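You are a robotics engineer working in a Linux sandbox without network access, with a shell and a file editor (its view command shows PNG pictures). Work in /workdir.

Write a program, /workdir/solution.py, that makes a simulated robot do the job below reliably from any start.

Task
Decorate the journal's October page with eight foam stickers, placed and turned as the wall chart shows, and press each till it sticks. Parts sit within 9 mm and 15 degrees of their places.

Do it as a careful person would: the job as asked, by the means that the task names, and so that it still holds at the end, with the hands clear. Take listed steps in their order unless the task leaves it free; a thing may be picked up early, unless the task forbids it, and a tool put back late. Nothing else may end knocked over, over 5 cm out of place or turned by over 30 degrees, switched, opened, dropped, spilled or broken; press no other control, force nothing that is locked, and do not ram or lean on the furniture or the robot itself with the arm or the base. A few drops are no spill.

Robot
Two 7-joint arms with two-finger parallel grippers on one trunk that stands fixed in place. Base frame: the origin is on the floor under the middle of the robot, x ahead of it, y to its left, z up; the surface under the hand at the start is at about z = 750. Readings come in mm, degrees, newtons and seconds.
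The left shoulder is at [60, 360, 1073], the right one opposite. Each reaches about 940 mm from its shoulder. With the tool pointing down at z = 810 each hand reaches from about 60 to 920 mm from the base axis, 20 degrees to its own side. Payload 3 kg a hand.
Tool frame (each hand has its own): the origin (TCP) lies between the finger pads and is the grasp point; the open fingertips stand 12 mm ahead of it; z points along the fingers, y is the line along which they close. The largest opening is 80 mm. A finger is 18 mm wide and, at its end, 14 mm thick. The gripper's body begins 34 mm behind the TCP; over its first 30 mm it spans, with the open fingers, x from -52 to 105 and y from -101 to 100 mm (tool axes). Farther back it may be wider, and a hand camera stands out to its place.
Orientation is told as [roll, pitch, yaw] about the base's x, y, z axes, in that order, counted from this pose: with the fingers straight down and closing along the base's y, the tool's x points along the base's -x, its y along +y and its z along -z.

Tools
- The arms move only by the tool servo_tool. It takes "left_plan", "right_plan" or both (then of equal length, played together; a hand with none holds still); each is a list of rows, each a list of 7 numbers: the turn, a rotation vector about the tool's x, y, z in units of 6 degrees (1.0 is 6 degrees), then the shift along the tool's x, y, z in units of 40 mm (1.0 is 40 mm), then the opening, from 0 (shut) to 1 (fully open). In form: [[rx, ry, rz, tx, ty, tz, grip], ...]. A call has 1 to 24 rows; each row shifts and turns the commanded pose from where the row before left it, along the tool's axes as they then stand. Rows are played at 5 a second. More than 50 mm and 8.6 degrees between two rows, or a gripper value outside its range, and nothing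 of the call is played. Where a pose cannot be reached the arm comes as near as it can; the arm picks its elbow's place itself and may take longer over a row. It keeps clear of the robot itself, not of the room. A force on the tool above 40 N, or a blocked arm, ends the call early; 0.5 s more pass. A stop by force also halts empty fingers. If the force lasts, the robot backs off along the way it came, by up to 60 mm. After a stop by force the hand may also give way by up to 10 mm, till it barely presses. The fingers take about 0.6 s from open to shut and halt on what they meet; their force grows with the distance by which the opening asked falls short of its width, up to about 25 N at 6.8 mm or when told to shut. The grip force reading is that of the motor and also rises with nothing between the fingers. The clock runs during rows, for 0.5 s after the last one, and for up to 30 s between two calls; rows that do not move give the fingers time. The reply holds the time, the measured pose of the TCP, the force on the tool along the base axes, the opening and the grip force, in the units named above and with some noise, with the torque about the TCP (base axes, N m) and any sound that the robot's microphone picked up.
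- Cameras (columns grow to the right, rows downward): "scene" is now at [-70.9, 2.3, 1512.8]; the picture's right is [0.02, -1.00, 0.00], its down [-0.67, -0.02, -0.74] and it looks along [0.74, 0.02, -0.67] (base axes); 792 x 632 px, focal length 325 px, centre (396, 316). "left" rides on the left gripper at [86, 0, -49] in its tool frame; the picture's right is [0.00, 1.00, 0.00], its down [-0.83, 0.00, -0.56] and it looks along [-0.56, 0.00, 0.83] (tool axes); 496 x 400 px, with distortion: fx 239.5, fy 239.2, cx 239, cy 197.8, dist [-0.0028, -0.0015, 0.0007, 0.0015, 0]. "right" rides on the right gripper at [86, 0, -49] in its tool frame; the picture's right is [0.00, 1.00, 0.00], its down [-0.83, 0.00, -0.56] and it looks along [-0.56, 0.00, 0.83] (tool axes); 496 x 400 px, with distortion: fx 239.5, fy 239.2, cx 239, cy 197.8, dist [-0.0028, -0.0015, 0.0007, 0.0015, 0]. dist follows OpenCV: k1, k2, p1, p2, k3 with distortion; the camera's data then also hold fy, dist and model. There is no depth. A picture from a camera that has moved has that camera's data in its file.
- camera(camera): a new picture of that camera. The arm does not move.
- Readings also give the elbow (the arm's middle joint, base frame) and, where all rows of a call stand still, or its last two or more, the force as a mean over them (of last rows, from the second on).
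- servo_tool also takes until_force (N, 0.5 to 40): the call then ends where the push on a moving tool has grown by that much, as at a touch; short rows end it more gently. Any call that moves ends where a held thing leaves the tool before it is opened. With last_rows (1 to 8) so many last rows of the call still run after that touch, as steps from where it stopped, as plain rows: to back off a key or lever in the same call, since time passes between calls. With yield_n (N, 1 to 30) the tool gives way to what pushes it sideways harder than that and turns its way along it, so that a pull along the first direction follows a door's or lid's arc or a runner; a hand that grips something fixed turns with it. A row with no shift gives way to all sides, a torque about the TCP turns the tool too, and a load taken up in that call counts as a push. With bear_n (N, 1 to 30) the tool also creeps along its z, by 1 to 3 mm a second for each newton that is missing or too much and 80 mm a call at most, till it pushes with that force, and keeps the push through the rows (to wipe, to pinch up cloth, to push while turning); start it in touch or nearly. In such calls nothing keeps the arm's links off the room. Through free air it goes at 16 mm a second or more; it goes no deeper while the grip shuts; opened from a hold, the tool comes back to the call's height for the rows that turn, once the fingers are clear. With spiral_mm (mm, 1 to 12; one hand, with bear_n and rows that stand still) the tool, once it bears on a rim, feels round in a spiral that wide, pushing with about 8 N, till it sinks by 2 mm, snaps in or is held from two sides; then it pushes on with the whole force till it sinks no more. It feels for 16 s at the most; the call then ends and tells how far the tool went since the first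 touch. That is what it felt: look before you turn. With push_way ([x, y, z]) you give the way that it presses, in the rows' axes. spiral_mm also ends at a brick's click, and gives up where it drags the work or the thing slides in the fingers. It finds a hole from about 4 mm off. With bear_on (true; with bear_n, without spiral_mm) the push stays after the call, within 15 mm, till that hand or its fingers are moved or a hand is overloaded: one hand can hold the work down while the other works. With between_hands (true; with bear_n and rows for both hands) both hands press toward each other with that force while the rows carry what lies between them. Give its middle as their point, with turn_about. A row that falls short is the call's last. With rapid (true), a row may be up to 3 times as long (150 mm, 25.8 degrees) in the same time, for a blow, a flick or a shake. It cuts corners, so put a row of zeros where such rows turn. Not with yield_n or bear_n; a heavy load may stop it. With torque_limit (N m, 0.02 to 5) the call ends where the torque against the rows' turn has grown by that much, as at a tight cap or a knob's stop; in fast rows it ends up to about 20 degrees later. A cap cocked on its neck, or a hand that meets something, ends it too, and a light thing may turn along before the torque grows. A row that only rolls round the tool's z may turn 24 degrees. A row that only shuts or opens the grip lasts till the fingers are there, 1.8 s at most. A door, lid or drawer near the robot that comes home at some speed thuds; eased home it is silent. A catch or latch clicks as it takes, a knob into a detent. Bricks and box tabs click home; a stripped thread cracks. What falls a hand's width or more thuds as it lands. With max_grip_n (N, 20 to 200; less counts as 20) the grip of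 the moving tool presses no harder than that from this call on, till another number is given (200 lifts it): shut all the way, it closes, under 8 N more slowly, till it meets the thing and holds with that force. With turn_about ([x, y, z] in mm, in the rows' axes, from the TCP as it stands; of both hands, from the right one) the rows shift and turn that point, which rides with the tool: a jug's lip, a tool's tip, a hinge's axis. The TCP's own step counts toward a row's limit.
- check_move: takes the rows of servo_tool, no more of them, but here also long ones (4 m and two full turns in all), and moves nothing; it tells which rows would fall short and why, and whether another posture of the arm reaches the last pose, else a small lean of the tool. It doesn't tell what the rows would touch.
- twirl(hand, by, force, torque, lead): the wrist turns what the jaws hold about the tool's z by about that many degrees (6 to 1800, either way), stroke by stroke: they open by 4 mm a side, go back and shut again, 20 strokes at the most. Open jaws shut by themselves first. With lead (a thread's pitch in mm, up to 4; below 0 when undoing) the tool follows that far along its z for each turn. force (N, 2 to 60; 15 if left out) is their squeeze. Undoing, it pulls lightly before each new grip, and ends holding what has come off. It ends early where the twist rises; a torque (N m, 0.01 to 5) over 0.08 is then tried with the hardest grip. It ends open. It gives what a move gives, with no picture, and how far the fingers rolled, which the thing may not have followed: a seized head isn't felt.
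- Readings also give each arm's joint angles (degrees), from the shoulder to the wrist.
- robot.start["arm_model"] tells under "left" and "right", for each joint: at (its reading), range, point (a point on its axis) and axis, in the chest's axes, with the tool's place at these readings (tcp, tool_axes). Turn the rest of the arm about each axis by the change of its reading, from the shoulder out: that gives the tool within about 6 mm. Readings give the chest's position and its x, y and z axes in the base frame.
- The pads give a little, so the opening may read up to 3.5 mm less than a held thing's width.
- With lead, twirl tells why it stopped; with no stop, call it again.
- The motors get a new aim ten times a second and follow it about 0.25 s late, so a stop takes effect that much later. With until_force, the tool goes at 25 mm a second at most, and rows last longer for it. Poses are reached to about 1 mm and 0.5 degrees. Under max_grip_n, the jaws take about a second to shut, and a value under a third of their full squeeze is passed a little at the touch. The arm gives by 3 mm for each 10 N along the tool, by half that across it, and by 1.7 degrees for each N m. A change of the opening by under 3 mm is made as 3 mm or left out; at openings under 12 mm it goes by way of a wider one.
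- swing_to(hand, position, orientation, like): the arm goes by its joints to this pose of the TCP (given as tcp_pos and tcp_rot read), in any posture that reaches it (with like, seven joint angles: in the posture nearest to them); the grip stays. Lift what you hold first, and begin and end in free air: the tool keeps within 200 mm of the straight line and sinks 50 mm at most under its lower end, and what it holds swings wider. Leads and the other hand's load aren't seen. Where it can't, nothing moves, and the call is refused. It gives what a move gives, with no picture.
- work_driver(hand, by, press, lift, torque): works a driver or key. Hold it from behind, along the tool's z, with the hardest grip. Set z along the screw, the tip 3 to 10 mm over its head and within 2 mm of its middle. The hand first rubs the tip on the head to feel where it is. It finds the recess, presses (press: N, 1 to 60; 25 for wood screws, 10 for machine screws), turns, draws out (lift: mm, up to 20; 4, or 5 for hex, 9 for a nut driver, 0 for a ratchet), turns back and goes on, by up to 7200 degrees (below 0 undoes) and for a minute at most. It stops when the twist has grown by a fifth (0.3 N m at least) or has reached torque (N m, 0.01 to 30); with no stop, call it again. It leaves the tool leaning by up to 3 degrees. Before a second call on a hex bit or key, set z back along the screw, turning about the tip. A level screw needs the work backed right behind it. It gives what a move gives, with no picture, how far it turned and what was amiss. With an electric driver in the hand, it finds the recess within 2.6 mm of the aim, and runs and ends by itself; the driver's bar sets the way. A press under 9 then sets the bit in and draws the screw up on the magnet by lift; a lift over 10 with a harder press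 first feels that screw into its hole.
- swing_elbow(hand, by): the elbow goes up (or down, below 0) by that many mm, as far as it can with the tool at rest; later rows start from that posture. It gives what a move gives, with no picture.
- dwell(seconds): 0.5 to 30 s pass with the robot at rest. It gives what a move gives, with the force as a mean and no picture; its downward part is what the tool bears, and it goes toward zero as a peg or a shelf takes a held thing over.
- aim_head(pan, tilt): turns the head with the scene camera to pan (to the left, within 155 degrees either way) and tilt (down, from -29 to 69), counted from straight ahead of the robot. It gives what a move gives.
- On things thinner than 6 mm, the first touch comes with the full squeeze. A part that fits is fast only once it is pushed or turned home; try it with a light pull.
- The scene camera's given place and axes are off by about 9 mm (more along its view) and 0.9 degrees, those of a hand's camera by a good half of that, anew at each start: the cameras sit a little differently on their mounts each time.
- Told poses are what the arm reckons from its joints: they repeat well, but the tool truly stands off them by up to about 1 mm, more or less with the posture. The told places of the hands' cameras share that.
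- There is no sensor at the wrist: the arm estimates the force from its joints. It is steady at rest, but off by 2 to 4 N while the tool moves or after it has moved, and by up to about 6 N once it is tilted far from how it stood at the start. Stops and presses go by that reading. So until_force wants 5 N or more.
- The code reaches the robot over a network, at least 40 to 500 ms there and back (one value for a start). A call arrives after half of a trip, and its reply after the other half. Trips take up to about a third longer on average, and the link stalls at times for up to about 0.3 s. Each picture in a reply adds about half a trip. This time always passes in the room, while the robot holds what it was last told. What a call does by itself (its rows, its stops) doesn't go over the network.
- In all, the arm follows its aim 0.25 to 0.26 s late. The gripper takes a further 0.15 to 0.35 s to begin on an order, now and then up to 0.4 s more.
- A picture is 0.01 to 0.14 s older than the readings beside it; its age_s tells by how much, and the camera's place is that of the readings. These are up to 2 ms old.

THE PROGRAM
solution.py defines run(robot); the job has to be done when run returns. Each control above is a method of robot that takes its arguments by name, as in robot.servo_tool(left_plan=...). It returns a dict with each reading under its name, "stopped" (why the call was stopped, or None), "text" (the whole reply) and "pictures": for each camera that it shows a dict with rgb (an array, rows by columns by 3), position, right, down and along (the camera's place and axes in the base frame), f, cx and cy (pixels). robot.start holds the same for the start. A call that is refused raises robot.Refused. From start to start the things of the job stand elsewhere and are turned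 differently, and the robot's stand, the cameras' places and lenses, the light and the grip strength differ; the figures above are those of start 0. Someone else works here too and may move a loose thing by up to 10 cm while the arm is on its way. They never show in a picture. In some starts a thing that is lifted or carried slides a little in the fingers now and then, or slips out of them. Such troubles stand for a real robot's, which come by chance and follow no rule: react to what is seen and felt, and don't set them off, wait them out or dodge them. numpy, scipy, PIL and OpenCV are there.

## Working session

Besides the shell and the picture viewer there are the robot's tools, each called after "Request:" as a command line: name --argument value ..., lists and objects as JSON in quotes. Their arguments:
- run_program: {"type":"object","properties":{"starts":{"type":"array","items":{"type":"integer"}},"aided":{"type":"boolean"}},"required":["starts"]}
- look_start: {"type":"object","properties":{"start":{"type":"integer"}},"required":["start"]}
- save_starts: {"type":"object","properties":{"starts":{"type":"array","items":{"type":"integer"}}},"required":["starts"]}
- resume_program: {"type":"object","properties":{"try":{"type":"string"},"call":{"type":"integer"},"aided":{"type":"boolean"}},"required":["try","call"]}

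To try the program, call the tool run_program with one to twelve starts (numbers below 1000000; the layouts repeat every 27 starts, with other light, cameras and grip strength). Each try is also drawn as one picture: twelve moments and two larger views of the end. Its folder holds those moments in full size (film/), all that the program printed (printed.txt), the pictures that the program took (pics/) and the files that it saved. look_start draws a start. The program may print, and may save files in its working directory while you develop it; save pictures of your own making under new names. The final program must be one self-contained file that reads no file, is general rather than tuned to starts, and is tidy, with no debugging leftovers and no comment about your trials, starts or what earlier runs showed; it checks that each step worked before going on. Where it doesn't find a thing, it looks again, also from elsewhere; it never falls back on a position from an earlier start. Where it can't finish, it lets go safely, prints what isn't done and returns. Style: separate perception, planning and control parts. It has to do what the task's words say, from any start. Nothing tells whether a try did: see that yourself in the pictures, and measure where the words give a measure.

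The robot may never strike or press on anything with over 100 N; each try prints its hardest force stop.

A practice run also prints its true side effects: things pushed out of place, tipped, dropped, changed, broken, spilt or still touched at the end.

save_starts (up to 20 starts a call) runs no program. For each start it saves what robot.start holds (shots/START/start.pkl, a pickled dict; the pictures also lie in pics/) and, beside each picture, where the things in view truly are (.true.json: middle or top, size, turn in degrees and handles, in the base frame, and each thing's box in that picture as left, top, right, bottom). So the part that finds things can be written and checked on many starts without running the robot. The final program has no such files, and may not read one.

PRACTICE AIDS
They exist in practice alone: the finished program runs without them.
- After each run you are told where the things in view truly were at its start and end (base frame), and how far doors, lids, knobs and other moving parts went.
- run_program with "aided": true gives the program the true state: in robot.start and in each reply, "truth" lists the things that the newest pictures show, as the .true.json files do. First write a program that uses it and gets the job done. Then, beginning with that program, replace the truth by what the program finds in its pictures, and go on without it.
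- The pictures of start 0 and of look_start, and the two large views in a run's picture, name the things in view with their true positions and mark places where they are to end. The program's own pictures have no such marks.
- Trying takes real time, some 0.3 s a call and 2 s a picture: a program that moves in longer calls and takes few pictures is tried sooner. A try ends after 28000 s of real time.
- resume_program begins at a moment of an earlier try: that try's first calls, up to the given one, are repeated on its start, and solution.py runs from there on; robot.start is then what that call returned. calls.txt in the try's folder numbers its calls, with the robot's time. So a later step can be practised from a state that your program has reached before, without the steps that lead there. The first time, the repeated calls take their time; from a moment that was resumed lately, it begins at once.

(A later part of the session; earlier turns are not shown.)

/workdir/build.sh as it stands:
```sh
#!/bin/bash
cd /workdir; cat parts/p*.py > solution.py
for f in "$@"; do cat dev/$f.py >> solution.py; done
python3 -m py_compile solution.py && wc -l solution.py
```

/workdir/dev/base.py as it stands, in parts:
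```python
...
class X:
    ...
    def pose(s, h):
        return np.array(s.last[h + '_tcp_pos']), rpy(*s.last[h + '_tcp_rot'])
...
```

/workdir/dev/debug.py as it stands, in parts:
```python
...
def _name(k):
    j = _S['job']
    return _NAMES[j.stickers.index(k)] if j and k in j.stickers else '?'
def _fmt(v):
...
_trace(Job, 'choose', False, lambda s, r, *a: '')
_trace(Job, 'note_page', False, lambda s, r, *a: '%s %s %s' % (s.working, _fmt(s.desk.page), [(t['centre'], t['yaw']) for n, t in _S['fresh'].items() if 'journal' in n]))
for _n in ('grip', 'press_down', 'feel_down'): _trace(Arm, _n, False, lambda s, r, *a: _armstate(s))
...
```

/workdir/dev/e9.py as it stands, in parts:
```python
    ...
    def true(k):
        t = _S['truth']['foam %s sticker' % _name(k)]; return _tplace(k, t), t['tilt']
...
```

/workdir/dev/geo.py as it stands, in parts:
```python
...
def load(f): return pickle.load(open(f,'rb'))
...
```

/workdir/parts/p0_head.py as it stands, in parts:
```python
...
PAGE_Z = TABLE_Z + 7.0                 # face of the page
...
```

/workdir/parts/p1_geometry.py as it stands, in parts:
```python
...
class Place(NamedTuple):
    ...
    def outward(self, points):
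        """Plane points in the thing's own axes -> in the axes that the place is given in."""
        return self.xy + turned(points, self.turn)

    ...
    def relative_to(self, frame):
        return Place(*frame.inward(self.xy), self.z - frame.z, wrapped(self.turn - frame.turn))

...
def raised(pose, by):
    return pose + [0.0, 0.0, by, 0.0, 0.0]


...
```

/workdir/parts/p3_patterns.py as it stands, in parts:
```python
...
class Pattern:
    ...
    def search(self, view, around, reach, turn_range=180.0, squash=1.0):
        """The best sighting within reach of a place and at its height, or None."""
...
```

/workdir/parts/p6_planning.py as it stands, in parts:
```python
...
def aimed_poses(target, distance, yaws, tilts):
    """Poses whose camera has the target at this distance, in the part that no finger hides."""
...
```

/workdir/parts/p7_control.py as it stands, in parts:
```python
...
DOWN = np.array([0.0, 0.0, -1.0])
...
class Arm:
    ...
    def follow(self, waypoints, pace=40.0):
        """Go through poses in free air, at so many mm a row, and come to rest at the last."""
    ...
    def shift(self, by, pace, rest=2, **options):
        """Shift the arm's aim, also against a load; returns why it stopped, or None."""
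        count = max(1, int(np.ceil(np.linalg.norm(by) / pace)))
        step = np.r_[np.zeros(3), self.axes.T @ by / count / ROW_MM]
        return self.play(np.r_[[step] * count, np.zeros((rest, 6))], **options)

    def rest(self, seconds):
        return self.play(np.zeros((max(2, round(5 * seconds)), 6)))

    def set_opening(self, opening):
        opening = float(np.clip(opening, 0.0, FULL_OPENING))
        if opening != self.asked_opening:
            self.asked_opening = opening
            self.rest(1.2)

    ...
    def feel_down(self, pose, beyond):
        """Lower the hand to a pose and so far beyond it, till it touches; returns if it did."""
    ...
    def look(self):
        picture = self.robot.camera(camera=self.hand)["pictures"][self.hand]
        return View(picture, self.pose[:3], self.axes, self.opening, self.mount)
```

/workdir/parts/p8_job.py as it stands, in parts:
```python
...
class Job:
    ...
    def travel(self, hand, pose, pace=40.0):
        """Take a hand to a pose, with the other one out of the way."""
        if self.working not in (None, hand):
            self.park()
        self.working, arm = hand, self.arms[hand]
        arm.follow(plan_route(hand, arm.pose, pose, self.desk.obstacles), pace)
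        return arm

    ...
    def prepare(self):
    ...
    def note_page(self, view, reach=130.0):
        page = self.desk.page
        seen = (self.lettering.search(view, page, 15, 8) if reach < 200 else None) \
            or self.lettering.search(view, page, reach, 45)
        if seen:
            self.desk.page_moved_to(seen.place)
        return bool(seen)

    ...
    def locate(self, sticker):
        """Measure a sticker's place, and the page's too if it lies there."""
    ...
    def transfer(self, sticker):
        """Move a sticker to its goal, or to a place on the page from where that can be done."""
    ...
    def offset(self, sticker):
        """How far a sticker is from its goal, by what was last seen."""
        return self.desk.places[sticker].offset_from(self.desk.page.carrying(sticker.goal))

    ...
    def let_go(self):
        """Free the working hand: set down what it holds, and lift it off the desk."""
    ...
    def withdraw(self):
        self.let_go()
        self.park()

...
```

```bash
cd /workdir && cat dev/base.py; cat dev/e4.py dev/e5.py dev/e6.py | cut -c1-220; for r in 006 007 008 009; do echo == $r; cut -c1-200 runs/${r}_start0/printed.txt | tail -25; done
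```

```text
import numpy as np, time, pickle
from scipy.spatial.transform import Rotation as Rot
R0 = np.diag([-1.0, 1.0, -1.0])
def rpy(r, p, y):
    return Rot.from_euler('xyz', [r, p, y], degrees=True).as_matrix() @ R0
def to_rpy(R):
    return Rot.from_matrix(R @ R0).as_euler('xyz', degrees=True)
class X:
    def __init__(s, robot):
        s.r = robot; s.last = robot.start
        s.grip = {h: min(1.0, robot.start[h + '_grip_width'] / 80) for h in ('left', 'right')}
        s.cmd = {h: s.pose(h) for h in ('left', 'right')}
        s.truth = {}
        s.note(robot.start)
    def note(s, r):
        for t in r.get('truth') or []: s.truth[t['name']] = t
    def pose(s, h):
        return np.array(s.last[h + '_tcp_pos']), rpy(*s.last[h + '_tcp_rot'])
    def rows(s, h, p1, R1, grip=None, step=40, astep=7.5):
        p0, Ra = s.cmd[h]
        w = Rot.from_matrix(Ra.T @ R1).as_rotvec()
        n = max(1, int(np.ceil(max(np.linalg.norm(np.array(p1) - p0) / step, np.degrees(np.linalg.norm(w)) / astep))))
        g = s.grip[h] if grip is None else grip
        out = []; R = Ra
        for i in range(n):
            t = R.T @ ((np.array(p1) - p0) / n)
            out.append([*(np.degrees(w) / n / 6), *(t / 40), g])
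            R = R @ Rot.from_rotvec(w / n).as_matrix()
        return [[float(v) for v in r] for r in out]
    def move(s, h, p1, R1=None, grip=None, step=40, astep=7.5, hold=0, **kw):
        R1 = s.cmd[h][1] if R1 is None else R1
        rows = s.rows(h, p1, R1, grip, step, astep)
        if grip is not None: s.grip[h] = grip
        rows += [[0.] * 6 + [s.grip[h]]] * hold
        s.cmd[h] = (np.array(p1, float), R1)
        for i in range(0, len(rows), 24):
            s.last = s.r.servo_tool(**{h + '_plan': rows[i:i + 24]}, **kw); s.note(s.last)
            s.show(h, p1, to_rpy(R1), str(kw))
            if s.last['stopped']:
                s.cmd[h] = s.pose(h); break
        return s.last
    def rel(s, h, d, **kw): return s.move(h, s.cmd[h][0] + d, **kw)
    def show(s, h, *a):
        L = s.last
        if s.quiet: return
        extra = {k: v for k, v in L.items() if k not in s.r.start and not any(w in k for w in ('joints allow', 'mean force', 'stop'))}
        print(h[0], np.round(a[0], 1) if not isinstance(a[0], str) else a[0], '->', L['t'], L[h + '_tcp_pos'], 'F', L.get(h + '_mean force', L[h + '_wrist_force']), 'w', L[h + '_grip_width'], L[h + '_grasp_force'], (L['stopped'] or '')[:70], extra or '')
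    quiet = False
    def snap(s, c, name, *watch):
        r = s.r.camera(camera=c); s.note(r)
        p = dict(r['pictures'][c]); p['truth'] = r.get('truth'); p['last'] = {k: v for k, v in s.last.items() if k != 'pictures'}
        pickle.dump(p, open(name + '.pkl', 'wb'))
        for w in watch: print('   ', name, [[v for k, v in t.items() if k not in ('box', 'size', 'name')] for t in r.get('truth') or [] if w in t['name'] and 'foam' in t['name']])
        return p
    def st(s, n): return s.truth['foam ' + n + ' sticker']
def run(robot):
    x = X(robot); h = 'right'
    x.quiet = True
    x.move('left', [500, 450, 1000], rpy(0, 0, 0))
    for name, off, W in [('strawberry', 3, 24), ('cupcake', 5, 26), ('chocolate cake', 0, 31)]:
        t = x.st(name); c = np.array(t['centre']); yaw = t['yaw'] + 90
        c = c + off * np.array([np.cos(np.radians(yaw)), np.sin(np.radians(yaw)), 0])
        x.move(h, [c[0], c[1], 830], rpy(0, 0, yaw), grip=(W + 10) / 80)
        x.move(h, [c[0], c[1], 800], hold=2)
        x.move(h, [c[0], c[1], 791], step=4, hold=1)
        for under, nrow in [(2, 1), (3, 1), (4, 1), (6, 1), (4, 5), (5, 8), (8, 8)]:
            out = []
            rows = [[0.] * 6 + [(W + 10 - (10 + under) * (i + 1) / nrow) / 80] for i in range(nrow)]
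            for k in range(4):
                r = robot.servo_tool(right_plan=rows); rows = rows[-1:]
                out.append((r['t'], r['right_grip_width'], r['right_grasp_force'], 'STOP' if r['stopped'] else ''))
            print(name, 'ask', W - under, 'rows', nrow, out)
            x.rel(h, [0, 0, 0], grip=(W + 10) / 80, hold=1)
        x.snap(h, name, name)
        x.move(h, [c[0], c[1], 830])
def run(robot):
    x = X(robot); h = 'right'
    x.quiet = True
    x.move('left', [450, 330, 1000], rpy(0, 0, 0))
    x.move('right', [440, -100, 1000], rpy(0, 0, 0), grip=0.4)
    x.move('left', [440, 100, 1080], rpy(0, -56, -90), hold=2); x.snap('left', 'hand1')
    x.move('right', [440, -100, 1000], rpy(0, 0, 90), hold=2); x.snap('left', 'hand2')
    x.move('right', [440, -100, 1000], rpy(0, 0, 175), hold=2); x.snap('left', 'hand3')
    x.move('left', [450, 400, 1000], rpy(0, 0, 0))
    x.quiet = False
    x.move(h, [440, -200, 850], rpy(0, 0, 90), grip=0.4)
    x.move(h, [440, -200, 850], rpy(0, 0, 0))
    for yaw, tilts in [(0, [0, -10, -20, -30, -38, -45]), (180, [0, 15, 30, 45, 55, 62])]:
        if yaw: x.move(h, [440, -200, 850], rpy(0, 0, 0)); x.move(h, [440, -200, 850], rpy(0, 0, 90))
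        for a in tilts:
            x.quiet = True
            x.move(h, [560, -330, 800], rpy(0, a, yaw), hold=3) if False else None
            x.move(h, [450, -230, 815 if abs(a) > 32 else 772], rpy(0, a, yaw), hold=3)
            x.rel(h, [0, 0, -60], step=2.5, until_force=6)
            L = x.last
            print(yaw, a, L[h + '_tcp_pos'], L[h + '_tcp_rot'], L[h + '_wrist_force'], L[h + '_torque'], L[h + '_joint angles'], bool(L['stopped']), L.get("right joints allow a turn about the tool's z of"))
            x.move(h, [450, -230, 830])
def run(robot):
    x = X(robot); x.quiet = True
    c = np.array(x.st('cheesecake')['centre']); yaw = x.st('cheesecake')['yaw'] + 90
    caps = [t for n, t in x.truth.items() if n == 'pink highlighter cap'][0]['centre']
    dx, dy = caps[0] - 675, caps[1] - 135
    x.move('right', [520, -200, 1050], rpy(0, 0, 0), hold=1)
    x.move('left', [500, 250, 1050], rpy(0, 10, 0), hold=1)
    x.snap('left', 'surveyL'); x.snap('right', 'surveyR'); x.snap('scene', 'scene')
    x.move('left', [700, 250, 1080], rpy(0, -50, 0), hold=1); x.snap('left', 'chartA')
    x.move('left', [780, 130, 1080], rpy(0, -50, 0), hold=1); x.snap('left', 'chartB')
    x.move('left', [900 + dx, 255 + dy, 1105], rpy(0, -56, 0), hold=1); x.snap('left', 'chartC')
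    x.rel('left', [0, 0, 0], grip=0, hold=1); x.snap('left', 'shutL')
    x.move('left', [700, 250 + dy, 1080], rpy(0, -30, 0), grip=1)
    x.move('left', [600 + dx, 270 + dy, 960], rpy(0, 0, 0))
    x.move('left', [580 + dx, 260 + dy, 850], rpy(0, 0, 0), hold=1); x.snap('left', 'pageL')
    x.move('left', [580, 260 + dy, 1000]); x.move('left', [480, 400, 1000])
    h = 'right'
    x.move(h, [c[0] - 10, c[1] - 20, 950], rpy(0, 5, 0), hold=1); x.snap(h, 'rackA')
    x.move(h, [c[0] - 10, c[1] - 40, 880], rpy(0, 0, 0), hold=1); x.snap(h, 'rackB')
    t = np.array(x.st('chocolate cake')['centre'])
    x.move(h, [t[0], t[1], 815], rpy(0, 0, yaw), grip=0.5, hold=1); x.snap(h, 'hoverA')
    x.move(h, [t[0] - 40, t[1], 950], rpy(0, 0, yaw))
    x.move(h, [t[0] - 40, t[1], 950], rpy(0, 0, 90))
    t = np.array(x.st('ice cream')['centre'])
    x.move(h, [t[0] - 10, t[1], 950], rpy(0, 22, 180 + yaw))
    x.move(h, [t[0] - 5, t[1], 880], hold=1); x.snap(h, 'rackC')
    x.move(h, [t[0] - 5, t[1], 815], grip=0.62, hold=1); x.snap(h, 'hoverB')
    x.rel(h, [0, 0, 0], grip=0, hold=1); x.snap(h, 'shutR')
== 006
r [575 190 776] [0. 0. 0.] {} -> 102.0 [575.3, 190.8, 777.0] [0.2, 0.2, -0.3] F [-0.7, 0.4, 0.4] w 19.6 20.6  {'left_mean force': [-0.9, 1.28, -0.06], 'right_mean force': [-0.04, 0.51, 0.81]}
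    cheesecake_over [{'name': 'foam cheesecake sticker', 'centre': [575.0, 191.0, 767.0], 'yaw': -90.0, 'tilt': 1, 'foot_top_z': [764.0, 769.0]}]
r [575 190 762] [0. 0. 0.] {'until_force': 5} -> 104.1 [575.8, 190.7, 769.4] [0.2, 0.2, -0.3] F [-0.4, -1.1, 1.2] w 19.6 20.4 stopped in row 7 (right hand): the force on the tool changed by as much as
r dwell -> 105.2 [575.8, 190.7, 769.4] [0.2, 0.2, -0.3] F [-0.6, -0.8, 1.2] w 19.6 20.2  {'left_mean force': [-0.94, 1.44, -0.22], 'right_mean force': [-0.57, -0.92, 1.16]}
r [575.  190.  769.5] [ 0.2  0.2 -0.3] {} -> 106.3 [575.2, 190.2, 769.2] [0.2, 0.2, -0.3] F [-0.5, 0.4, 2.2] w 19.6 21.0  {'left_mean force': [-0.93, 1.45, -0.22], 'right_mean force': [-0.31, 0.01, 2.
r [575.  190.  769.5] [ 0.2  0.2 -0.3] {} -> 108.1 [575.1, 190.2, 769.2] [0.3, 0.2, -0.3] F [-0.7, 0.7, 2.0] w 40.5 0.1  {'left_mean force': [-0.93, 1.44, -0.22], 'right_mean force': [-0.51, 0.59, 2.1
r [575.  190.  784.5] [ 0.2  0.2 -0.3] {} -> 109.1 [575.1, 190.0, 784.5] [0.3, 0.2, -0.3] F [-0.3, -0.6, -0.1] w 40.5 0.0  
    cheesecake_down [{'name': 'foam cheesecake sticker', 'centre': [575.0, 190.0, 759.0], 'yaw': -90.0, 'tilt': 0, 'foot_top_z': [757.0, 761.0]}]
r [575.  190.  784.5] [ 0.2  0.2 -0.3] {} -> 110.6 [575.0, 190.1, 784.3] [0.2, 0.2, -0.3] F [-0.4, -0.1, -0.1] w 0.0 17.4  {'left_mean force': [-0.93, 1.42, -0.21], 'right_mean force': [-0.37, -0.25, 
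r [575 190 774] [ 0.2  0.2 -0.3] {} -> 111.8 [574.8, 190.5, 774.5] [0.2, 0.2, -0.3] F [-1.8, -0.7, 1.5] w 0.0 16.9  
r [575 190 774] [ 0.2  0.2 -0.3] {'bear_n': 20} -> 113.3 [576.0, 191.7, 773.0] [0.3, -0.1, -0.3] F [-0.7, -1.4, 2.6] w 0.4 0.1 stopped in row 5 (right hand): the force on the tool passed its limit at 

r [575 190 785] [ 0.3 -0.1 -0.3] {} -> 114.2 [575.2, 189.6, 783.0] [0.3, 0.0, -0.3] F [0.1, 0.1, -0.7] w 0.0 0.1  {'stops so far': '1, the hardest at 60 N'}
r [575. 190. 785.] [ 0.3 -0.1 -0.3] {} -> 115.6 [575.2, 189.8, 783.4] [0.4, -0.1, -0.3] F [0.1, 0.1, -0.3] w 40.1 0.0  {'left_mean force': [-1.2, 1.28, 0.14], 'right_mean force': [-0.04, 0.16, -0.42],
    cheesecake_pressed [{'name': 'foam cheesecake sticker', 'centre': [576.0, 191.0, 759.0], 'yaw': -90.0, 'tilt': 0, 'foot_top_z': [757.0, 761.0]}]
r [575 190 770] [ 0.3 -0.1 -0.3] {} -> 117.1 [575.3, 190.0, 769.2] [0.3, -0.1, -0.3] F [-1.2, -0.9, 5.1] w 40.1 0.2  {'stops so far': '1, the hardest at 60 N'}
r [575. 190. 770.] [ 0.3 -0.1 -0.3] {} -> 118.7 [575.4, 189.8, 769.2] [0.2, -0.1, -0.4] F [-0.1, -0.3, 5.7] w 18.8 25.2  {'left_mean force': [-1.2, 1.28, 0.14], 'right_mean force': [-0.3, -0.41, 5.48]
r [575. 190. 778.] [ 0.3 -0.1 -0.3] {'until_force': 6} -> 120.8 [575.0, 190.2, 776.5] [0.3, -0.1, -0.3] F [-0.9, -0.1, 0.1] w 18.8 24.5  {'stops so far': '1, the hardest at 60 N'}
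    cheesecake_pulled [{'name': 'foam cheesecake sticker', 'centre': [575.0, 190.0, 766.0], 'yaw': -90.0, 'tilt': 0, 'foot_top_z': [764.0, 768.0]}]
r [575 190 770] [ 0.3 -0.1 -0.3] {} -> 122.5 [575.3, 190.4, 769.0] [0.3, -0.1, -0.3] F [-0.6, 0.3, 3.0] w 18.8 25.3  {'stops so far': '1, the hardest at 60 N'}
r [575. 190. 770.] [ 0.3 -0.1 -0.3] {} -> 124.0 [575.2, 189.9, 769.0] [0.2, -0.1, -0.4] F [-1.5, 1.9, 3.6] w 39.5 0.1  {'left_mean force': [-1.22, 1.28, 0.13], 'right_mean force': [-1.12, 1.76, 3.53],
r [575 190 820] [ 0.3 -0.1 -0.3] {} -> 125.2 [574.9, 190.1, 818.4] [0.3, -0.1, -0.3] F [-1.5, -0.8, -0.6] w 39.9 0.1  {'stops so far': '1, the hardest at 60 N'}
    cheesecake_end [{'name': 'foam cheesecake sticker', 'centre': [575.0, 189.0, 759.0], 'yaw': -90.0, 'tilt': 0, 'foot_top_z': [757.0, 761.0]}]
r [520 190 830] [ 0.3 -0.1 -0.3] {} -> 126.3 [519.8, 189.9, 828.1] [0.3, -0.2, -0.4] F [1.1, -0.9, 0.8] w 39.9 0.0  {'stops so far': '1, the hardest at 60 N'}
r [ 520 -100  830] [ 0.3 -0.1 -0.3] {} -> 128.4 [519.6, -99.4, 828.1] [0.5, -0.2, -0.3] F [-0.8, -0.1, 0.2] w 39.9 0.1  {'stops so far': '1, the hardest at 60 N'}
== 007
r [541.  212.  770.2] -> 56.9 [540.4, 211.3, 773.1] F [-1.52, -2.69, 7.82] w 0.0 19.0  
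    pressed3 [[[541.0, 212.0, 759.0], -95.0, 0, [757.0, 761.0]]]
r [541.  219.  770.3] -> 63.4 [540.2, 218.5, 770.2] F [0.13, 0.29, -0.3] w 40.1 0.0  
r [541.  222.  770.3] -> 65.2 [540.4, 221.6, 770.4] F [0.56, -0.92, 1.04] w 40.1 0.2  
r [541.  225.  770.3] -> 67.0 [540.5, 224.9, 770.7] F [-0.7, -0.59, 0.0] w 40.1 0.0  
r [541.  228.  770.3] -> 68.7 [540.7, 227.5, 770.5] F [-0.42, -1.28, -0.61] w 40.1 0.1  
    nudged3 [[[541.0, 219.0, 759.0], -94.0, 0, [757.0, 761.0]]]
--- press 5 12
r [541.  219.  768.2] -> 75.7 [540.7, 219.1, 773.0] F [-2.57, -1.38, 10.08] w 0.0 19.7  
r [541.  219.  768.2] -> 78.8 [540.7, 219.2, 773.0] F [-2.55, -1.28, 10.08] w 0.0 19.3  
    pressed5 [[[541.0, 220.0, 759.0], -94.0, 0, [757.0, 761.0]]]
r [541.  213.  770.3] -> 85.1 [540.5, 212.4, 770.2] F [0.4, 0.07, 0.85] w 40.1 0.0  
r [541.  210.  770.3] -> 86.9 [540.4, 209.3, 769.9] F [-0.56, 0.54, 0.14] w 40.1 0.0  
r [541.  207.  770.3] -> 88.7 [540.5, 206.1, 770.0] F [0.95, 0.7, -0.77] w 40.1 0.0  
r [541.  204.  770.3] -> 90.4 [540.5, 203.0, 770.0] F [-0.34, 0.62, 2.11] w 40.1 0.0  
    nudged5 [[[541.0, 211.0, 759.0], -98.0, 0, [757.0, 761.0]]]
--- press 8 20
r [541.  211.  765.2] -> 97.9 [541.4, 211.4, 773.0] F [-0.75, -1.89, 13.98] w 0.0 19.9  
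r [541.  211.  765.2] -> 102.7 [541.5, 211.5, 773.0] F [-0.67, -2.08, 14.08] w 0.0 19.2  
    pressed8 [[[541.0, 212.0, 759.0], -98.0, 0, [757.0, 761.0]]]
r [541.  219.  770.3] -> 109.2 [540.7, 218.0, 769.8] F [-1.65, -1.56, 1.77] w 40.1 0.1  
r [541.  222.  770.3] -> 111.0 [540.3, 220.8, 769.8] F [0.19, -0.88, 0.6] w 40.3 0.7  
r [541.  225.  770.3] -> 112.8 [540.1, 223.7, 770.0] F [-0.57, -1.74, -0.07] w 40.3 0.1  
r [541.  228.  770.3] -> 114.5 [540.3, 226.9, 770.0] F [0.71, -0.65, 1.29] w 40.1 0.3  
    nudged8 [[[541.0, 219.0, 759.0], -99.0, 0, [757.0, 761.0]]]
== 008
strawberry ask 22 rows 1 [(7.6, 21.3, 12.5, ''), (8.9, 22.8, 1.5, ''), (9.5, 22.2, 1.3, 'STOP'), (10.7, 22.4, 1.3, '')]
strawberry ask 21 rows 1 [(13.1, 21.5, 3.8, ''), (13.8, 21.3, 3.0, ''), (14.6, 21.3, 3.0, ''), (15.3, 21.3, 2.5, '')]
strawberry ask 20 rows 1 [(18.2, 19.2, 21.9, 'STOP'), (18.9, 21.1, 3.4, ''), (19.7, 21.1, 3.3, ''), (20.5, 21.1, 3.5, '')]
strawberry ask 18 rows 1 [(23.0, 19.9, 5.6, ''), (23.8, 19.8, 6.0, ''), (24.5, 19.8, 6.0, ''), (25.3, 19.8, 5.8, '')]
strawberry ask 20 rows 5 [(28.4, 20.3, 8.0, ''), (28.9, 16.9, 16.6, 'STOP'), (30.4, 20.7, 3.8, ''), (31.2, 20.7, 4.1, '')]
strawberry ask 19 rows 8 [(34.7, 19.4, 9.5, ''), (35.3, 17.5, 21.6, 'STOP'), (36.0, 16.3, 19.8, ''), (36.8, 16.3, 18.9, '')]
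strawberry ask 16 rows 8 [(41.3, 18.6, 9.0, ''), (42.0, 18.6, 9.3, ''), (42.8, 18.6, 8.4, ''), (43.5, 18.6, 8.5, '')]
    strawberry [[[723.0, -79.0, 780.0], -107.0, 0, [778.0, 782.0]]]
cupcake ask 24 rows 1 [(50.4, 24.1, 1.2, ''), (51.1, 24.1, 1.6, ''), (52.0, 24.1, 1.6, ''), (52.7, 24.1, 2.3, '')]
cupcake ask 23 rows 1 [(56.0, 23.2, 1.6, ''), (56.7, 23.4, 2.0, ''), (57.5, 23.2, 1.7, ''), (58.2, 23.2, 2.0, '')]
cupcake ask 22 rows 1 [(60.6, 22.0, 8.5, ''), (61.0, 18.2, 14.2, 'STOP'), (62.5, 22.8, 2.6, ''), (63.2, 22.8, 1.8, '')]
cupcake ask 20 rows 1 [(65.8, 21.5, 4.1, ''), (66.5, 21.5, 4.1, ''), (67.3, 21.5, 3.8, ''), (68.0, 21.5, 3.8, '')]
cupcake ask 22 rows 5 [(71.1, 22.0, 3.5, ''), (71.7, 22.0, 3.6, 'STOP'), (72.4, 22.0, 3.4, ''), (73.2, 22.0, 3.3, '')]
cupcake ask 21 rows 8 [(76.7, 22.2, 3.1, ''), (77.5, 22.2, 2.9, ''), (78.2, 22.2, 2.6, ''), (79.0, 22.2, 3.4, '')]
cupcake ask 18 rows 8 [(82.3, 19.6, 7.7, ''), (83.1, 19.8, 7.5, ''), (83.8, 19.8, 8.2, ''), (84.6, 19.8, 8.1, '')]
    cupcake [[[712.0, -135.0, 780.0], -89.0, 0, [778.0, 782.0]]]
chocolate cake ask 29 rows 1 [(91.3, 29.4, 1.4, ''), (92.0, 29.3, 1.9, ''), (92.8, 29.3, 1.5, ''), (93.6, 29.3, 1.4, '')]
chocolate cake ask 28 rows 1 [(96.3, 28.5, 1.9, ''), (97.2, 28.5, 2.7, ''), (98.0, 28.5, 2.4, ''), (98.7, 28.5, 2.8, '')]
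chocolate cake ask 27 rows 1 [(101.7, 23.4, 14.7, 'STOP'), (102.4, 27.9, 3.1, ''), (103.2, 28.1, 2.9, ''), (104.0, 28.1, 2.9, '')]
chocolate cake ask 25 rows 1 [(107.1, 26.4, 5.3, ''), (107.9, 26.4, 6.4, ''), (108.7, 26.4, 5.8, ''), (109.4, 26.4, 6.1, '')]
chocolate cake ask 27 rows 5 [(112.3, 26.8, 22.8, ''), (112.8, 23.2, 14.8, 'STOP'), (113.5, 28.1, 3.2, ''), (114.3, 28.1, 2.8, '')]
chocolate cake ask 26 rows 8 [(117.6, 26.4, 9.6, ''), (118.1, 23.0, 16.0, 'STOP'), (118.9, 27.6, 3.8, ''), (119.6, 27.6, 3.8, '')]
chocolate cake ask 23 rows 8 [(123.0, 25.1, 8.5, ''), (123.7, 25.1, 8.8, ''), (124.5, 25.1, 8.7, ''), (125.3, 25.1, 8.5, '')]
    chocolate cake [[[772.0, -143.0, 780.0], -101.0, 0, [778.0, 782.0]]]
== 009
r [ 440 -200  850] -> 20.5 [440.1, -200.5, 850.6] F [-1.6, -0.4, 0.9] w 32.1 0.2  
r [ 440 -200  850] -> 23.4 [440.0, -200.2, 850.0] F [-1.0, 0.6, 0.6] w 32.1 0.0  
0 0 [449.7, -229.8, 762.4] [0.1, -0.1, -0.1] [-1.2, 0.6, 1.3] [0.14, 0.01, -0.16] [21.7, 20.9, -2.0, 151.4, 5.7, 7.6, 14.2] True [150.0, -280.0]
0 -10 [450.6, -230.2, 763.7] [-0.1, -9.8, 0.3] [0.1, 0.0, 2.3] [0.23, 0.18, 0.1] [29.8, 22.5, -10.1, 155.8, -3.0, -7.2, 23.4] True [160.0, -290.0]
0 -20 [450.1, -230.2, 764.4] [0.1, -19.9, 0.1] [-1.2, 1.4, 0.9] [0.07, -0.05, -0.01] [44.0, 27.8, -21.9, 159.0, -4.0, -23.2, 29.8] True [150.0, -290.0]
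0 -30 [450.2, -228.9, 781.5] [-0.1, -28.0, -0.1] [-2.4, 0.0, 1.5] [0.04, -0.1, -0.21] [52.2, 29.6, -25.8, 161.8, 4.0, -33.0, 28.4] False [100.0, -250.0]
0 -38 [454.6, -227.5, 836.4] [-1.1, -34.9, 0.2] [-1.0, 1.9, 1.7] [-0.28, 0.16, -0.09] [78.2, 27.1, -50.7, 166.3, -0.1, -33.0, 36.5] False [90.0, -240.0]
0 -45 [456.1, -227.2, 890.6] [-1.1, -41.9, 0.0] [-0.2, 1.7, 1.2] [0.0, 0.11, -0.05] [103.3, 29.4, -75.9, 170.3, -5.3, -33.2, 44.3] False [90.0, -250.0]
180 0 [453.6, -227.9, 847.6] [1.0, -3.3, 179.1] [-0.6, -1.3, 1.0] [0.61, 0.1, 0.02] [139.6, -10.3, -124.3, 150.8, -18.4, 28.1, -147.5] False [270.0, -90.0]
180 15 [455.0, -228.1, 847.4] [1.0, 11.9, 179.5] [-0.3, 1.1, 0.2] [0.0, -0.09, -0.06] [79.9, 9.1, -55.4, 159.4, 14.3, 5.3, -168.0] False [330.0, -60.0]
180 30 [456.4, -228.6, 847.9] [1.1, 26.9, 179.6] [1.3, 0.5, 1.3] [-0.11, 0.28, 0.08] [79.2, 16.1, -53.6, 165.2, 3.3, -18.2, -153.3] False [330.0, -120.0]
180 45 [458.7, -227.1, 889.0] [1.4, 41.5, 180.0] [1.3, 0.7, 2.2] [-0.03, 0.4, 0.09] [98.8, 23.9, -68.7, 169.7, 6.4, -32.4, -147.3] False [270.0, -80.0]
180 55 [445.8, -235.0, 913.6] [4.6, 47.2, -179.9] [-1.0, 1.7, 2.3] [0.07, 0.2, -0.32] [116.5, 38.3, -85.6, 173.7, -6.3, -32.7, -127.1] False [270.0, -90.0]
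180 62 [454.0, -231.8, 960.9] [5.5, 53.9, -178.8] [-0.1, 1.9, 1.6] [0.05, 0.32, 0.1] [126.7, 27.4, -88.0, 173.6, 25.1, -33.7, -156.0] False [270.0, -50.0]
```

```bash
cd /workdir && cat > dev/presslog.py <<'E'
import sys,re
for f in sys.argv[1:]:
    L=open(f).read().split('\n'); print('==',f)
    name=None; page=None; inst=False
    for l in L:
        m=re.search(r'note_page View -> True (\w+) \((\S+) (\S+) \S+ (\S+)\)',l)
        if m: page=(float(m[2]),float(m[3]),float(m[4]))
        m=re.search(r'locate (.*) -> \((\S+) (\S+) \S+ (\S+)\) off (\[.*?\]) (?:TRUE \((\S+) (\S+))?',l)
        if m:
            loc='rel(%.1f %.1f) off%s true(%s %s)'%(float(m[2])-page[0],float(m[3])-page[1],m[5],m[6],m[7])
            if inst: print('        ',loc,'page',page)
        m=re.search(r' press (\D+) (\S+) (\S+)$',l)
        if m: name=m[1]; stop=False
        if 'passed its limit' in l: stop=True
        m=re.search(r'press_down (\S+) (\S+) -> (\S+) (\w+) pose \[(.*?)\]',l)
        if m: print(name,m[1],m[2],'STOP' if stop else 'kept '+m[3],m[4][0],'tilt',m[5].split()[-1],loc)
        if re.search(r' sticks [a-z]',l): inst=True
        m=re.search(r'sticks -> (\w+)',l)
        if m: inst=False; print('      =>',m[1])
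E
python3 dev/presslog.py runs/014_start44/log.txt | tail -n +26 | cut -c1-150; sed -n 1,14p dev/e3.py | cut -c1-200
```

```text
         rel(81.6 -5.3) off[0.82 10.23] true(696.2 111.3) page (614.7, 120.2, 0.8)
      => False
cupcake 28.00 4.00 kept 28.63 l tilt -0.1 rel(-80.1 48.7) off[3.26 0.55] true(537.0 165.1)
         rel(-79.0 48.2) off[2.52 0.51] true(539.0 165.1) page (615.0, 119.6, 1.0)
         rel(-78.6 51.3) off[5.56 2.78] true(539.1 168.2) page (613.7, 116.7, 0.9)
      => False
cupcake 30.00 8.00 kept 30.30 l tilt 0.1 rel(-78.7 51.2) off[5.42 2.62] true(539.1 168.2)
         rel(-77.2 50.5) off[5.09 2.74] true(541.1 167.2) page (614.0, 116.8, 1.0)
         rel(-76.8 53.0) off[7.66 5.19] true(541.1 170.2) page (613.8, 116.9, 1.0)
      => False
cupcake 32.00 12.00 kept 30.30 l tilt -0.1 rel(-80.5 47.6) off[2.47 2.97] true(538.0 164.1)
         rel(-79.1 47.2) off[1.52 2.79] true(540.0 164.1) page (617.1, 120.0, 1.0)
         rel(-78.1 50.0) off[3.49 0.92] true(540.0 168.1) page (619.9, 119.3, 0.4)
      => False
cupcake 32.00 20.00 STOP l tilt -0.2 rel(-77.0 50.1) off[3.83 1.40] true(540.0 168.1)
         rel(-75.9 49.6) off[3.41 1.35] true(541.0 169.1) page (619.8, 120.6, 0.0)
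         rel(-75.8 52.6) off[6.00 2.19] true(541.1 172.1) page (620.3, 120.3, -0.1)
      => False
strawberry 28.00 4.00 STOP r tilt -0.1 rel(-31.0 52.7) off[1.85 4.87] true(586.3 173.1)
strawberry 30.00 8.00 kept 27.45 r tilt -0.4 rel(-31.0 53.1) off[2.23 4.26] true(590.3 176.1)
         rel(-30.2 54.0) off[2.81 3.91] true(591.3 177.1) page (622.6, 120.6, -0.7)
         rel(-30.1 54.1) off[2.86 4.53] true(591.3 178.1) page (623.8, 122.5, -0.9)
      => True
cheesecake 28.00 4.00 STOP l tilt 0. rel(-83.1 3.5) off[3.00 0.78] true(540.6 128.6)
cheesecake 30.00 8.00 kept 28.87 l tilt -0.4 rel(-82.2 3.4) off[2.16 0.45] true(541.6 127.6)
         rel(-81.8 3.1) off[1.70 0.37] true(542.6 127.6) page (621.5, 126.6, -0.4)
         rel(-80.8 4.5) off[2.34 2.43] true(544.5 129.6) page (621.6, 126.5, -0.4)
      => False
cheesecake 32.00 12.00 kept 30.99 l tilt -0.1 rel(-80.8 4.5) off[2.24 2.39] true(544.5 129.6)
         rel(-80.5 4.1) off[2.06 2.32] true(545.5 128.6) page (622.5, 126.6, -0.3)
         rel(-79.4 5.7) off[3.84 4.36] true(546.5 130.7) page (622.6, 126.4, -0.3)
      => False
cheesecake 32.00 16.00 kept 30.24 l tilt 0.1 rel(-79.3 5.7) off[3.84 4.23] true(546.5 130.7)
         rel(-78.9 5.4) off[3.82 4.12] true(547.5 129.7) page (623.0, 125.9, -0.2)
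         rel(-77.3 7.7) off[6.54 7.08] true(549.5 131.7) page (622.9, 125.9, -0.2)
      => False
cheesecake 32.00 20.00 kept 30.05 l tilt -0.1 rel(-82.1 1.9) off[1.61 1.65] true(544.6 126.6)
         rel(-81.4 1.2) off[1.08 1.72] true(545.6 125.6) page (624.3, 126.1, -0.2)
         rel(-80.0 3.2) off[1.46 1.10] true(547.5 127.6) page (624.4, 126.1, -0.1)
      => False
cheesecake 32.00 24.00 STOP l tilt -0.4 rel(-79.8 3.2) off[1.47 1.02] true(547.5 127.6)
chocolate cake 30.00 8.00 kept 29.62 l tilt 0. rel(-77.7 -47.4) off[2.54 5.17] true(551.6 74.8)
         rel(-78.7 -47.9) off[3.66 3.67] true(551.6 74.8) page (626.9, 122.2, 0.4)
         rel(-77.6 -50.2) off[3.58 7.12] true(552.5 72.8) page (627.9, 120.7, 0.4)
      => False
chocolate cake 32.00 12.00 kept 29.49 l tilt 0.1 rel(-77.7 -50.3) off[3.73 6.98] true(552.5 72.8)
         rel(-79.5 -49.5) off[4.92 7.25] true(552.5 73.8) page (629.1, 121.3, 0.7)
         rel(-78.5 -51.6) off[5.06 10.74] true(553.5 71.9) page (629.8, 120.3, 0.7)
      => False
chocolate cake 32.00 16.00 kept 29.60 l tilt 0.1 rel(-78.5 -51.1) off[4.77 9.72] true(553.5 71.9)
         rel(-79.8 -51.1) off[5.99 11.34] true(553.5 70.9) page (635.3, 123.3, 1.1)
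         rel(-79.2 -52.6) off[6.14 15.59] true(554.4 68.9) page (635.1, 123.6, 1.0)
      => False
macaron 28.00 4.00 kept 27.39 l tilt -24.6 rel(5.7 -49.9) off[1.55 0.41] true(640.6 70.9)
         rel(7.3 -50.5) off[1.70 0.20] true(644.6 69.9) page (635.4, 122.2, 1.6)
         rel(5.6 -53.0) off[4.33 2.70] true(642.6 67.0) page (633.6, 120.3, 1.5)
      => False
macaron 30.00 8.00 STOP l tilt -25. rel(5.6 -53.0) off[4.33 2.87] true(642.6 67.0)
macaron 32.00 12.00 STOP r tilt -25.1 rel(8.7 -49.8) off[1.94 8.47] true(650.6 69.1)
macaron 32.00 16.00 STOP r tilt -24.9 rel(9.3 -49.1) off[1.97 8.52] true(652.6 71.1)
macaron 32.00 20.00 STOP r tilt -24.8 rel(10.4 -47.9) off[3.23 8.34] true(654.6 73.1)
macaron 32.00 24.00 STOP r tilt -24.9 rel(12.6 -46.3) off[5.66 8.38] true(657.6 76.1)
def run(robot):
    x = X(robot); h = 'right'
    x.quiet = True
    x.move('left', [500, 450, 1000], rpy(0, 0, 0))
    name = 'strawberry'; tgt = (540, 215)
    t = x.st(name); c = np.array(t['centre']); yaw = t['yaw'] + 90
    x.move(h, [c[0] - 60, c[1], 830], rpy(0, 0, yaw), grip=0.45)
    x.move(h, [c[0], c[1], 800], hold=2)
    x.move(h, [c[0], c[1], 791], step=4, hold=1)
    x.quiet = False
    for w in (27, 23.5, 20):
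        x.rel(h, [0, 0, 0], grip=w / 80, hold=3)
    x.snap(h, 'grip', name)
    x.move(h, [c[0], c[1], 810], step=10); x.snap(h, name + '_lift', name)
```

```bash
cd /workdir && sed -n 14,60p dev/e3.py | cut -c1-200; python3 - <<'E'
import json,glob
for f in sorted(glob.glob('shots/0/pics/*true.json'))[:3]:
    print(f)
    for t in json.load(open(f)) if isinstance(json.load(open(f)),list) else json.load(open(f))['things']:
        if any(w in t['name'] for w in ('foam','journal','page')): print('  ',{k:v for k,v in t.items() if k!='box'})
E
ls shots | head -40 | tr '\n' ' '; head -5 runs/014_start44/calls.txt | cut -c1-200
```

```text
    x.move(h, [c[0], c[1], 810], step=10); x.snap(h, name + '_lift', name)
    x.quiet = True
    x.move(h, [520, c[1], 810], rpy(0, 0, 0))
    x.move(h, [520, tgt[1], 810])
    x.move(h, [tgt[0], tgt[1], 776], hold=2)
    x.move(h, [tgt[0], tgt[1], 770.3], step=2, hold=2)
    x.rel(h, [0, 0, 0], grip=0.5, hold=2)
    x.snap(h, 'down', name)
    sgn = 1
    for depth, rows in [(None, 0), (1.5, 4), (3, 8), (5, 12), (8, 20)]:
        c = np.array(x.st(name)['centre'])
        print('--- press', depth, rows)
        if depth:
            x.quiet = True
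            x.move(h, [c[0], c[1], 780], step=10); x.rel(h, [0, 0, 0], grip=0, hold=1)
            x.move(h, [c[0], c[1], 774], step=3)
            x.quiet = False
            x.move(h, [c[0], c[1], 773.2 - depth], step=1, hold=3)
            x.rel(h, [0, 0, 0], hold=rows)
            x.quiet = True
            x.move(h, [c[0], c[1], 780], step=3); x.rel(h, [0, 0, 0], grip=0.5, hold=1)
            x.snap(h, f'pressed{depth}', name); c = np.array(x.st(name)['centre'])
            x.move(h, [c[0], c[1], 770.3], step=3, hold=1)
        x.quiet = False
        x.move(h, [c[0], c[1] + sgn * 7, 770.3], step=2, hold=3)
        for d in (10, 13, 16):
            x.move(h, [c[0], c[1] + sgn * d, 770.3], step=1, hold=3)
        x.quiet = True
        x.move(h, [c[0], c[1] + sgn * 7, 770.3], step=3, hold=1)
        x.snap(h, f'nudged{depth}', name)
        sgn = -sgn
shots/0/pics/000_left.true.json
   {'name': 'foam ice cream sticker', 'centre': [848.0, -97.0, 780.0], 'size': [43.0, 47.0, 4.0], 'yaw': -99.0, 'tilt': 0, 'foot_top_z': [778.0, 782.0]}
   {'name': 'foam donut sticker', 'centre': [730.0, -22.0, 780.0], 'size': [32.0, 31.0, 4.0], 'yaw': -99.0, 'tilt': 0, 'foot_top_z': [778.0, 782.0]}
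   {'name': 'foam ice lolly sticker', 'centre': [789.0, -31.0, 780.0], 'size': [30.0, 33.0, 4.0], 'yaw': -99.0, 'tilt': 0, 'foot_top_z': [778.0, 782.0]}
   {'name': 'foam macaron sticker', 'centre': [856.0, -41.0, 780.0], 'size': [24.0, 43.0, 4.0], 'yaw': -99.0, 'tilt': 0, 'foot_top_z': [778.0, 782.0]}
   {'name': 'foam cupcake sticker', 'centre': [713.0, -133.0, 780.0], 'size': [26.0, 30.0, 4.0], 'yaw': -99.0, 'tilt': 0, 'foot_top_z': [778.0, 782.0]}
   {'name': 'foam cheesecake sticker', 'centre': [781.0, -86.0, 780.0], 'size': [28.0, 28.0, 4.0], 'yaw': -99.0, 'tilt': 0, 'foot_top_z': [778.0, 782.0]}
   {'name': 'foam chocolate cake sticker', 'centre': [772.0, -142.0, 780.0], 'size': [31.0, 24.0, 4.0], 'yaw': -99.0, 'tilt': 0, 'foot_top_z': [778.0, 782.0]}
   {'name': 'foam strawberry sticker', 'centre': [721.0, -78.0, 780.0], 'size': [24.0, 30.0, 4.0], 'yaw': -99.0, 'tilt': 0, 'foot_top_z': [778.0, 782.0]}
shots/0/pics/000_right.true.json
   {'name': 'foam ice cream sticker', 'centre': [848.0, -97.0, 780.0], 'size': [43.0, 47.0, 4.0], 'yaw': -99.0, 'tilt': 0, 'foot_top_z': [778.0, 782.0]}
   {'name': 'foam donut sticker', 'centre': [730.0, -22.0, 780.0], 'size': [32.0, 31.0, 4.0], 'yaw': -99.0, 'tilt': 0, 'foot_top_z': [778.0, 782.0]}
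   {'name': 'foam ice lolly sticker', 'centre': [789.0, -31.0, 780.0], 'size': [30.0, 33.0, 4.0], 'yaw': -99.0, 'tilt': 0, 'foot_top_z': [778.0, 782.0]}
   {'name': 'foam macaron sticker', 'centre': [856.0, -41.0, 780.0], 'size': [24.0, 43.0, 4.0], 'yaw': -99.0, 'tilt': 0, 'foot_top_z': [778.0, 782.0]}
   {'name': 'foam cupcake sticker', 'centre': [713.0, -133.0, 780.0], 'size': [26.0, 30.0, 4.0], 'yaw': -99.0, 'tilt': 0, 'foot_top_z': [778.0, 782.0]}
   {'name': 'foam cheesecake sticker', 'centre': [781.0, -86.0, 780.0], 'size': [28.0, 28.0, 4.0], 'yaw': -99.0, 'tilt': 0, 'foot_top_z': [778.0, 782.0]}
   {'name': 'foam chocolate cake sticker', 'centre': [772.0, -142.0, 780.0], 'size': [31.0, 24.0, 4.0], 'yaw': -99.0, 'tilt': 0, 'foot_top_z': [778.0, 782.0]}
   {'name': 'foam strawberry sticker', 'centre': [721.0, -78.0, 780.0], 'size': [24.0, 30.0, 4.0], 'yaw': -99.0, 'tilt': 0, 'foot_top_z': [778.0, 782.0]}
shots/0/pics/000_scene.true.json
   {'name': 'foam ice cream sticker', 'centre': [848.0, -97.0, 780.0], 'size': [43.0, 47.0, 4.0], 'yaw': -99.0, 'tilt': 0, 'foot_top_z': [778.0, 782.0]}
   {'name': 'foam donut sticker', 'centre': [730.0, -22.0, 780.0], 'size': [32.0, 31.0, 4.0], 'yaw': -99.0, 'tilt': 0, 'foot_top_z': [778.0, 782.0]}
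   {'name': 'foam ice lolly sticker', 'centre': [789.0, -31.0, 780.0], 'size': [30.0, 33.0, 4.0], 'yaw': -99.0, 'tilt': 0, 'foot_top_z': [778.0, 782.0]}
   {'name': 'foam macaron sticker', 'centre': [856.0, -41.0, 780.0], 'size': [24.0, 43.0, 4.0], 'yaw': -99.0, 'tilt': 0, 'foot_top_z': [778.0, 782.0]}
   {'name': 'foam cupcake sticker', 'centre': [713.0, -133.0, 780.0], 'size': [26.0, 30.0, 4.0], 'yaw': -99.0, 'tilt': 0, 'foot_top_z': [778.0, 782.0]}
   {'name': 'foam cheesecake sticker', 'centre': [781.0, -86.0, 780.0], 'size': [28.0, 28.0, 4.0], 'yaw': -99.0, 'tilt': 0, 'foot_top_z': [778.0, 782.0]}
   {'name': 'foam chocolate cake sticker', 'centre': [772.0, -142.0, 780.0], 'size': [31.0, 24.0, 4.0], 'yaw': -99.0, 'tilt': 0, 'foot_top_z': [778.0, 782.0]}
   {'name': 'foam strawberry sticker', 'centre': [721.0, -78.0, 780.0], 'size': [24.0, 30.0, 4.0], 'yaw': -99.0, 'tilt': 0, 'foot_top_z': [778.0, 782.0]}
0 1 10 11 12 13 14 15 16 17 18 19 2 20 21 22 23 24 25 26 3 4 5 6 7 8 9 1 3.6 s servo_tool
2 6.2 s servo_tool
3 8.0 s servo_tool
4 11.5 s servo_tool
5 11.6 s camera
```

```bash
cd /workdir && sed -i "s/if 'journal' in n\]/if n == 'bullet journal']/" dev/debug.py && cat > dev/e10.py <<'E'

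def run(robot):
    job = Job(robot); job.prepare(); desk = job.desk
    seed = int(abs(robot.start['left_tcp_pos'][0] * 10 + robot.start['right_tcp_pos'][1] * 130))
    out = open('press.txt', 'w')
    def say(*a): print(*a, file=out, flush=True)
    for n, j in enumerate([1, 5, 6, 4]):
        k = job.stickers[j]; mode = ['shut', 'one', 'gap'][(n + seed) % 3]
        try:
            for _ in range(4):
                job.locate(k)
                if job.offset(k)[0] < 5: break
                try: job.transfer(k)
                except Failure: job.let_go()
            else: continue
            arm = job.arms['left']; arm.set_opening(80)
            watch = aimed_poses(np.r_[(desk.page.xy + desk.places[k].xy) / 2, PAGE_Z], 190.0, [-90.0], [0.0])[0]
            def measure():
                job.travel('left', watch); v = arm.look(); job.note_page(v)
                s = k.pattern.search(v, desk.places[k], 14, 30); desk.places[k] = s.place
                return desk.page, s.place.relative_to(desk.page)
            say('=====', _name(k), mode, 'off', _fmt(job.offset(k)))
            p0, r0 = measure(); sign = 1; stuck = 0
            for force in (8, 12, 16, 20, 24):
                if stuck and force < 24: continue
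                pl = desk.places[k]; opening = {'shut': 0.0, 'one': 50.0, 'gap': 8.0}[mode]
                xy = pl.xy + (np.array([opening / 2 + 7, 0]) * (-1 if pl.x > desk.page.x else 1) if mode == 'one' else 0)
                top = np.r_[xy, pl.z + 12, -90, 0]
                job.travel('left', raised(top, 15)); arm.set_opening(opening)
                arm.feel_down(top, 6.0); z = arm.pose[2]
                arm.shift(-DOWN * 1.5, 1.5); f0 = arm.force.copy(); trace = []; depth = 0; stop = None
                for _ in range(5):
                    missing = force - (arm.force[2] - f0[2])
                    if missing < 1.0 or stop: break
                    depth += missing / 2.4; stop = arm.shift(DOWN * missing / 2.4, 1.5, rest=2); trace.append('%.1f' % (arm.force[2] - f0[2]))
                for _ in range(2):
                    if not stop: stop = arm.rest(1.0); trace.append('|%.1f' % (arm.force[2] - f0[2]))
                fl, pz = arm.force - f0, arm.pose.copy()
                arm.shift(-DOWN * ((0 if stop else depth) + 6), 3.0)
                span = np.ptp(pl.outward(k.outline)[:, 0]); mid = pl.outward(k.outline)[:, 0].min() + span / 2
                arm.set_opening(span + 9); p1, r1 = measure(); pl = desk.places[k]; mid = pl.outward(k.outline)[:, 0].min() + span / 2
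                at = np.r_[mid, pl.y, z - 2.6, -90, 0]
                job.travel('left', raised(at, 12)); arm.follow([at], 4.0); fn = arm.force.copy()
                s2 = arm.shift(np.array([sign * 9.0, 0, 0]), 1.5); fn2 = arm.force.copy(); arm.shift(np.array([-sign * 4.0, 0, 0]), 4, rest=0)
                p2, r2 = measure()
                ok = np.linalg.norm(r2.xy - r1.xy) < 1.0 and np.linalg.norm(p2.xy - p1.xy) > 1.5
                say('F', force, ' '.join(trace), 'STOP' if stop else '', 'z %.1f %.1f' % (z, pz[2]), 'dxy', pz[:2] - xy, 'f', fl, '| press: page', p1.xy - p0.xy, 'rel', r1.xy - r0.xy, '| nudge', sign, 'f', fn, fn2 - fn, 'page', p2.xy - p1.xy, '%.1f' % (p2.turn - p1.turn), 'rel', r2.xy - r1.xy, 'STUCK' if ok else '')
                stuck = stuck or ok; sign = -sign; p0, r0 = p2, r2
        except Exception as e:
            say('FAIL', traceback.format_exc()[-300:]); job.let_go()
    job.withdraw()
E
./build.sh debug e10
```

```text
1708 solution.py
```

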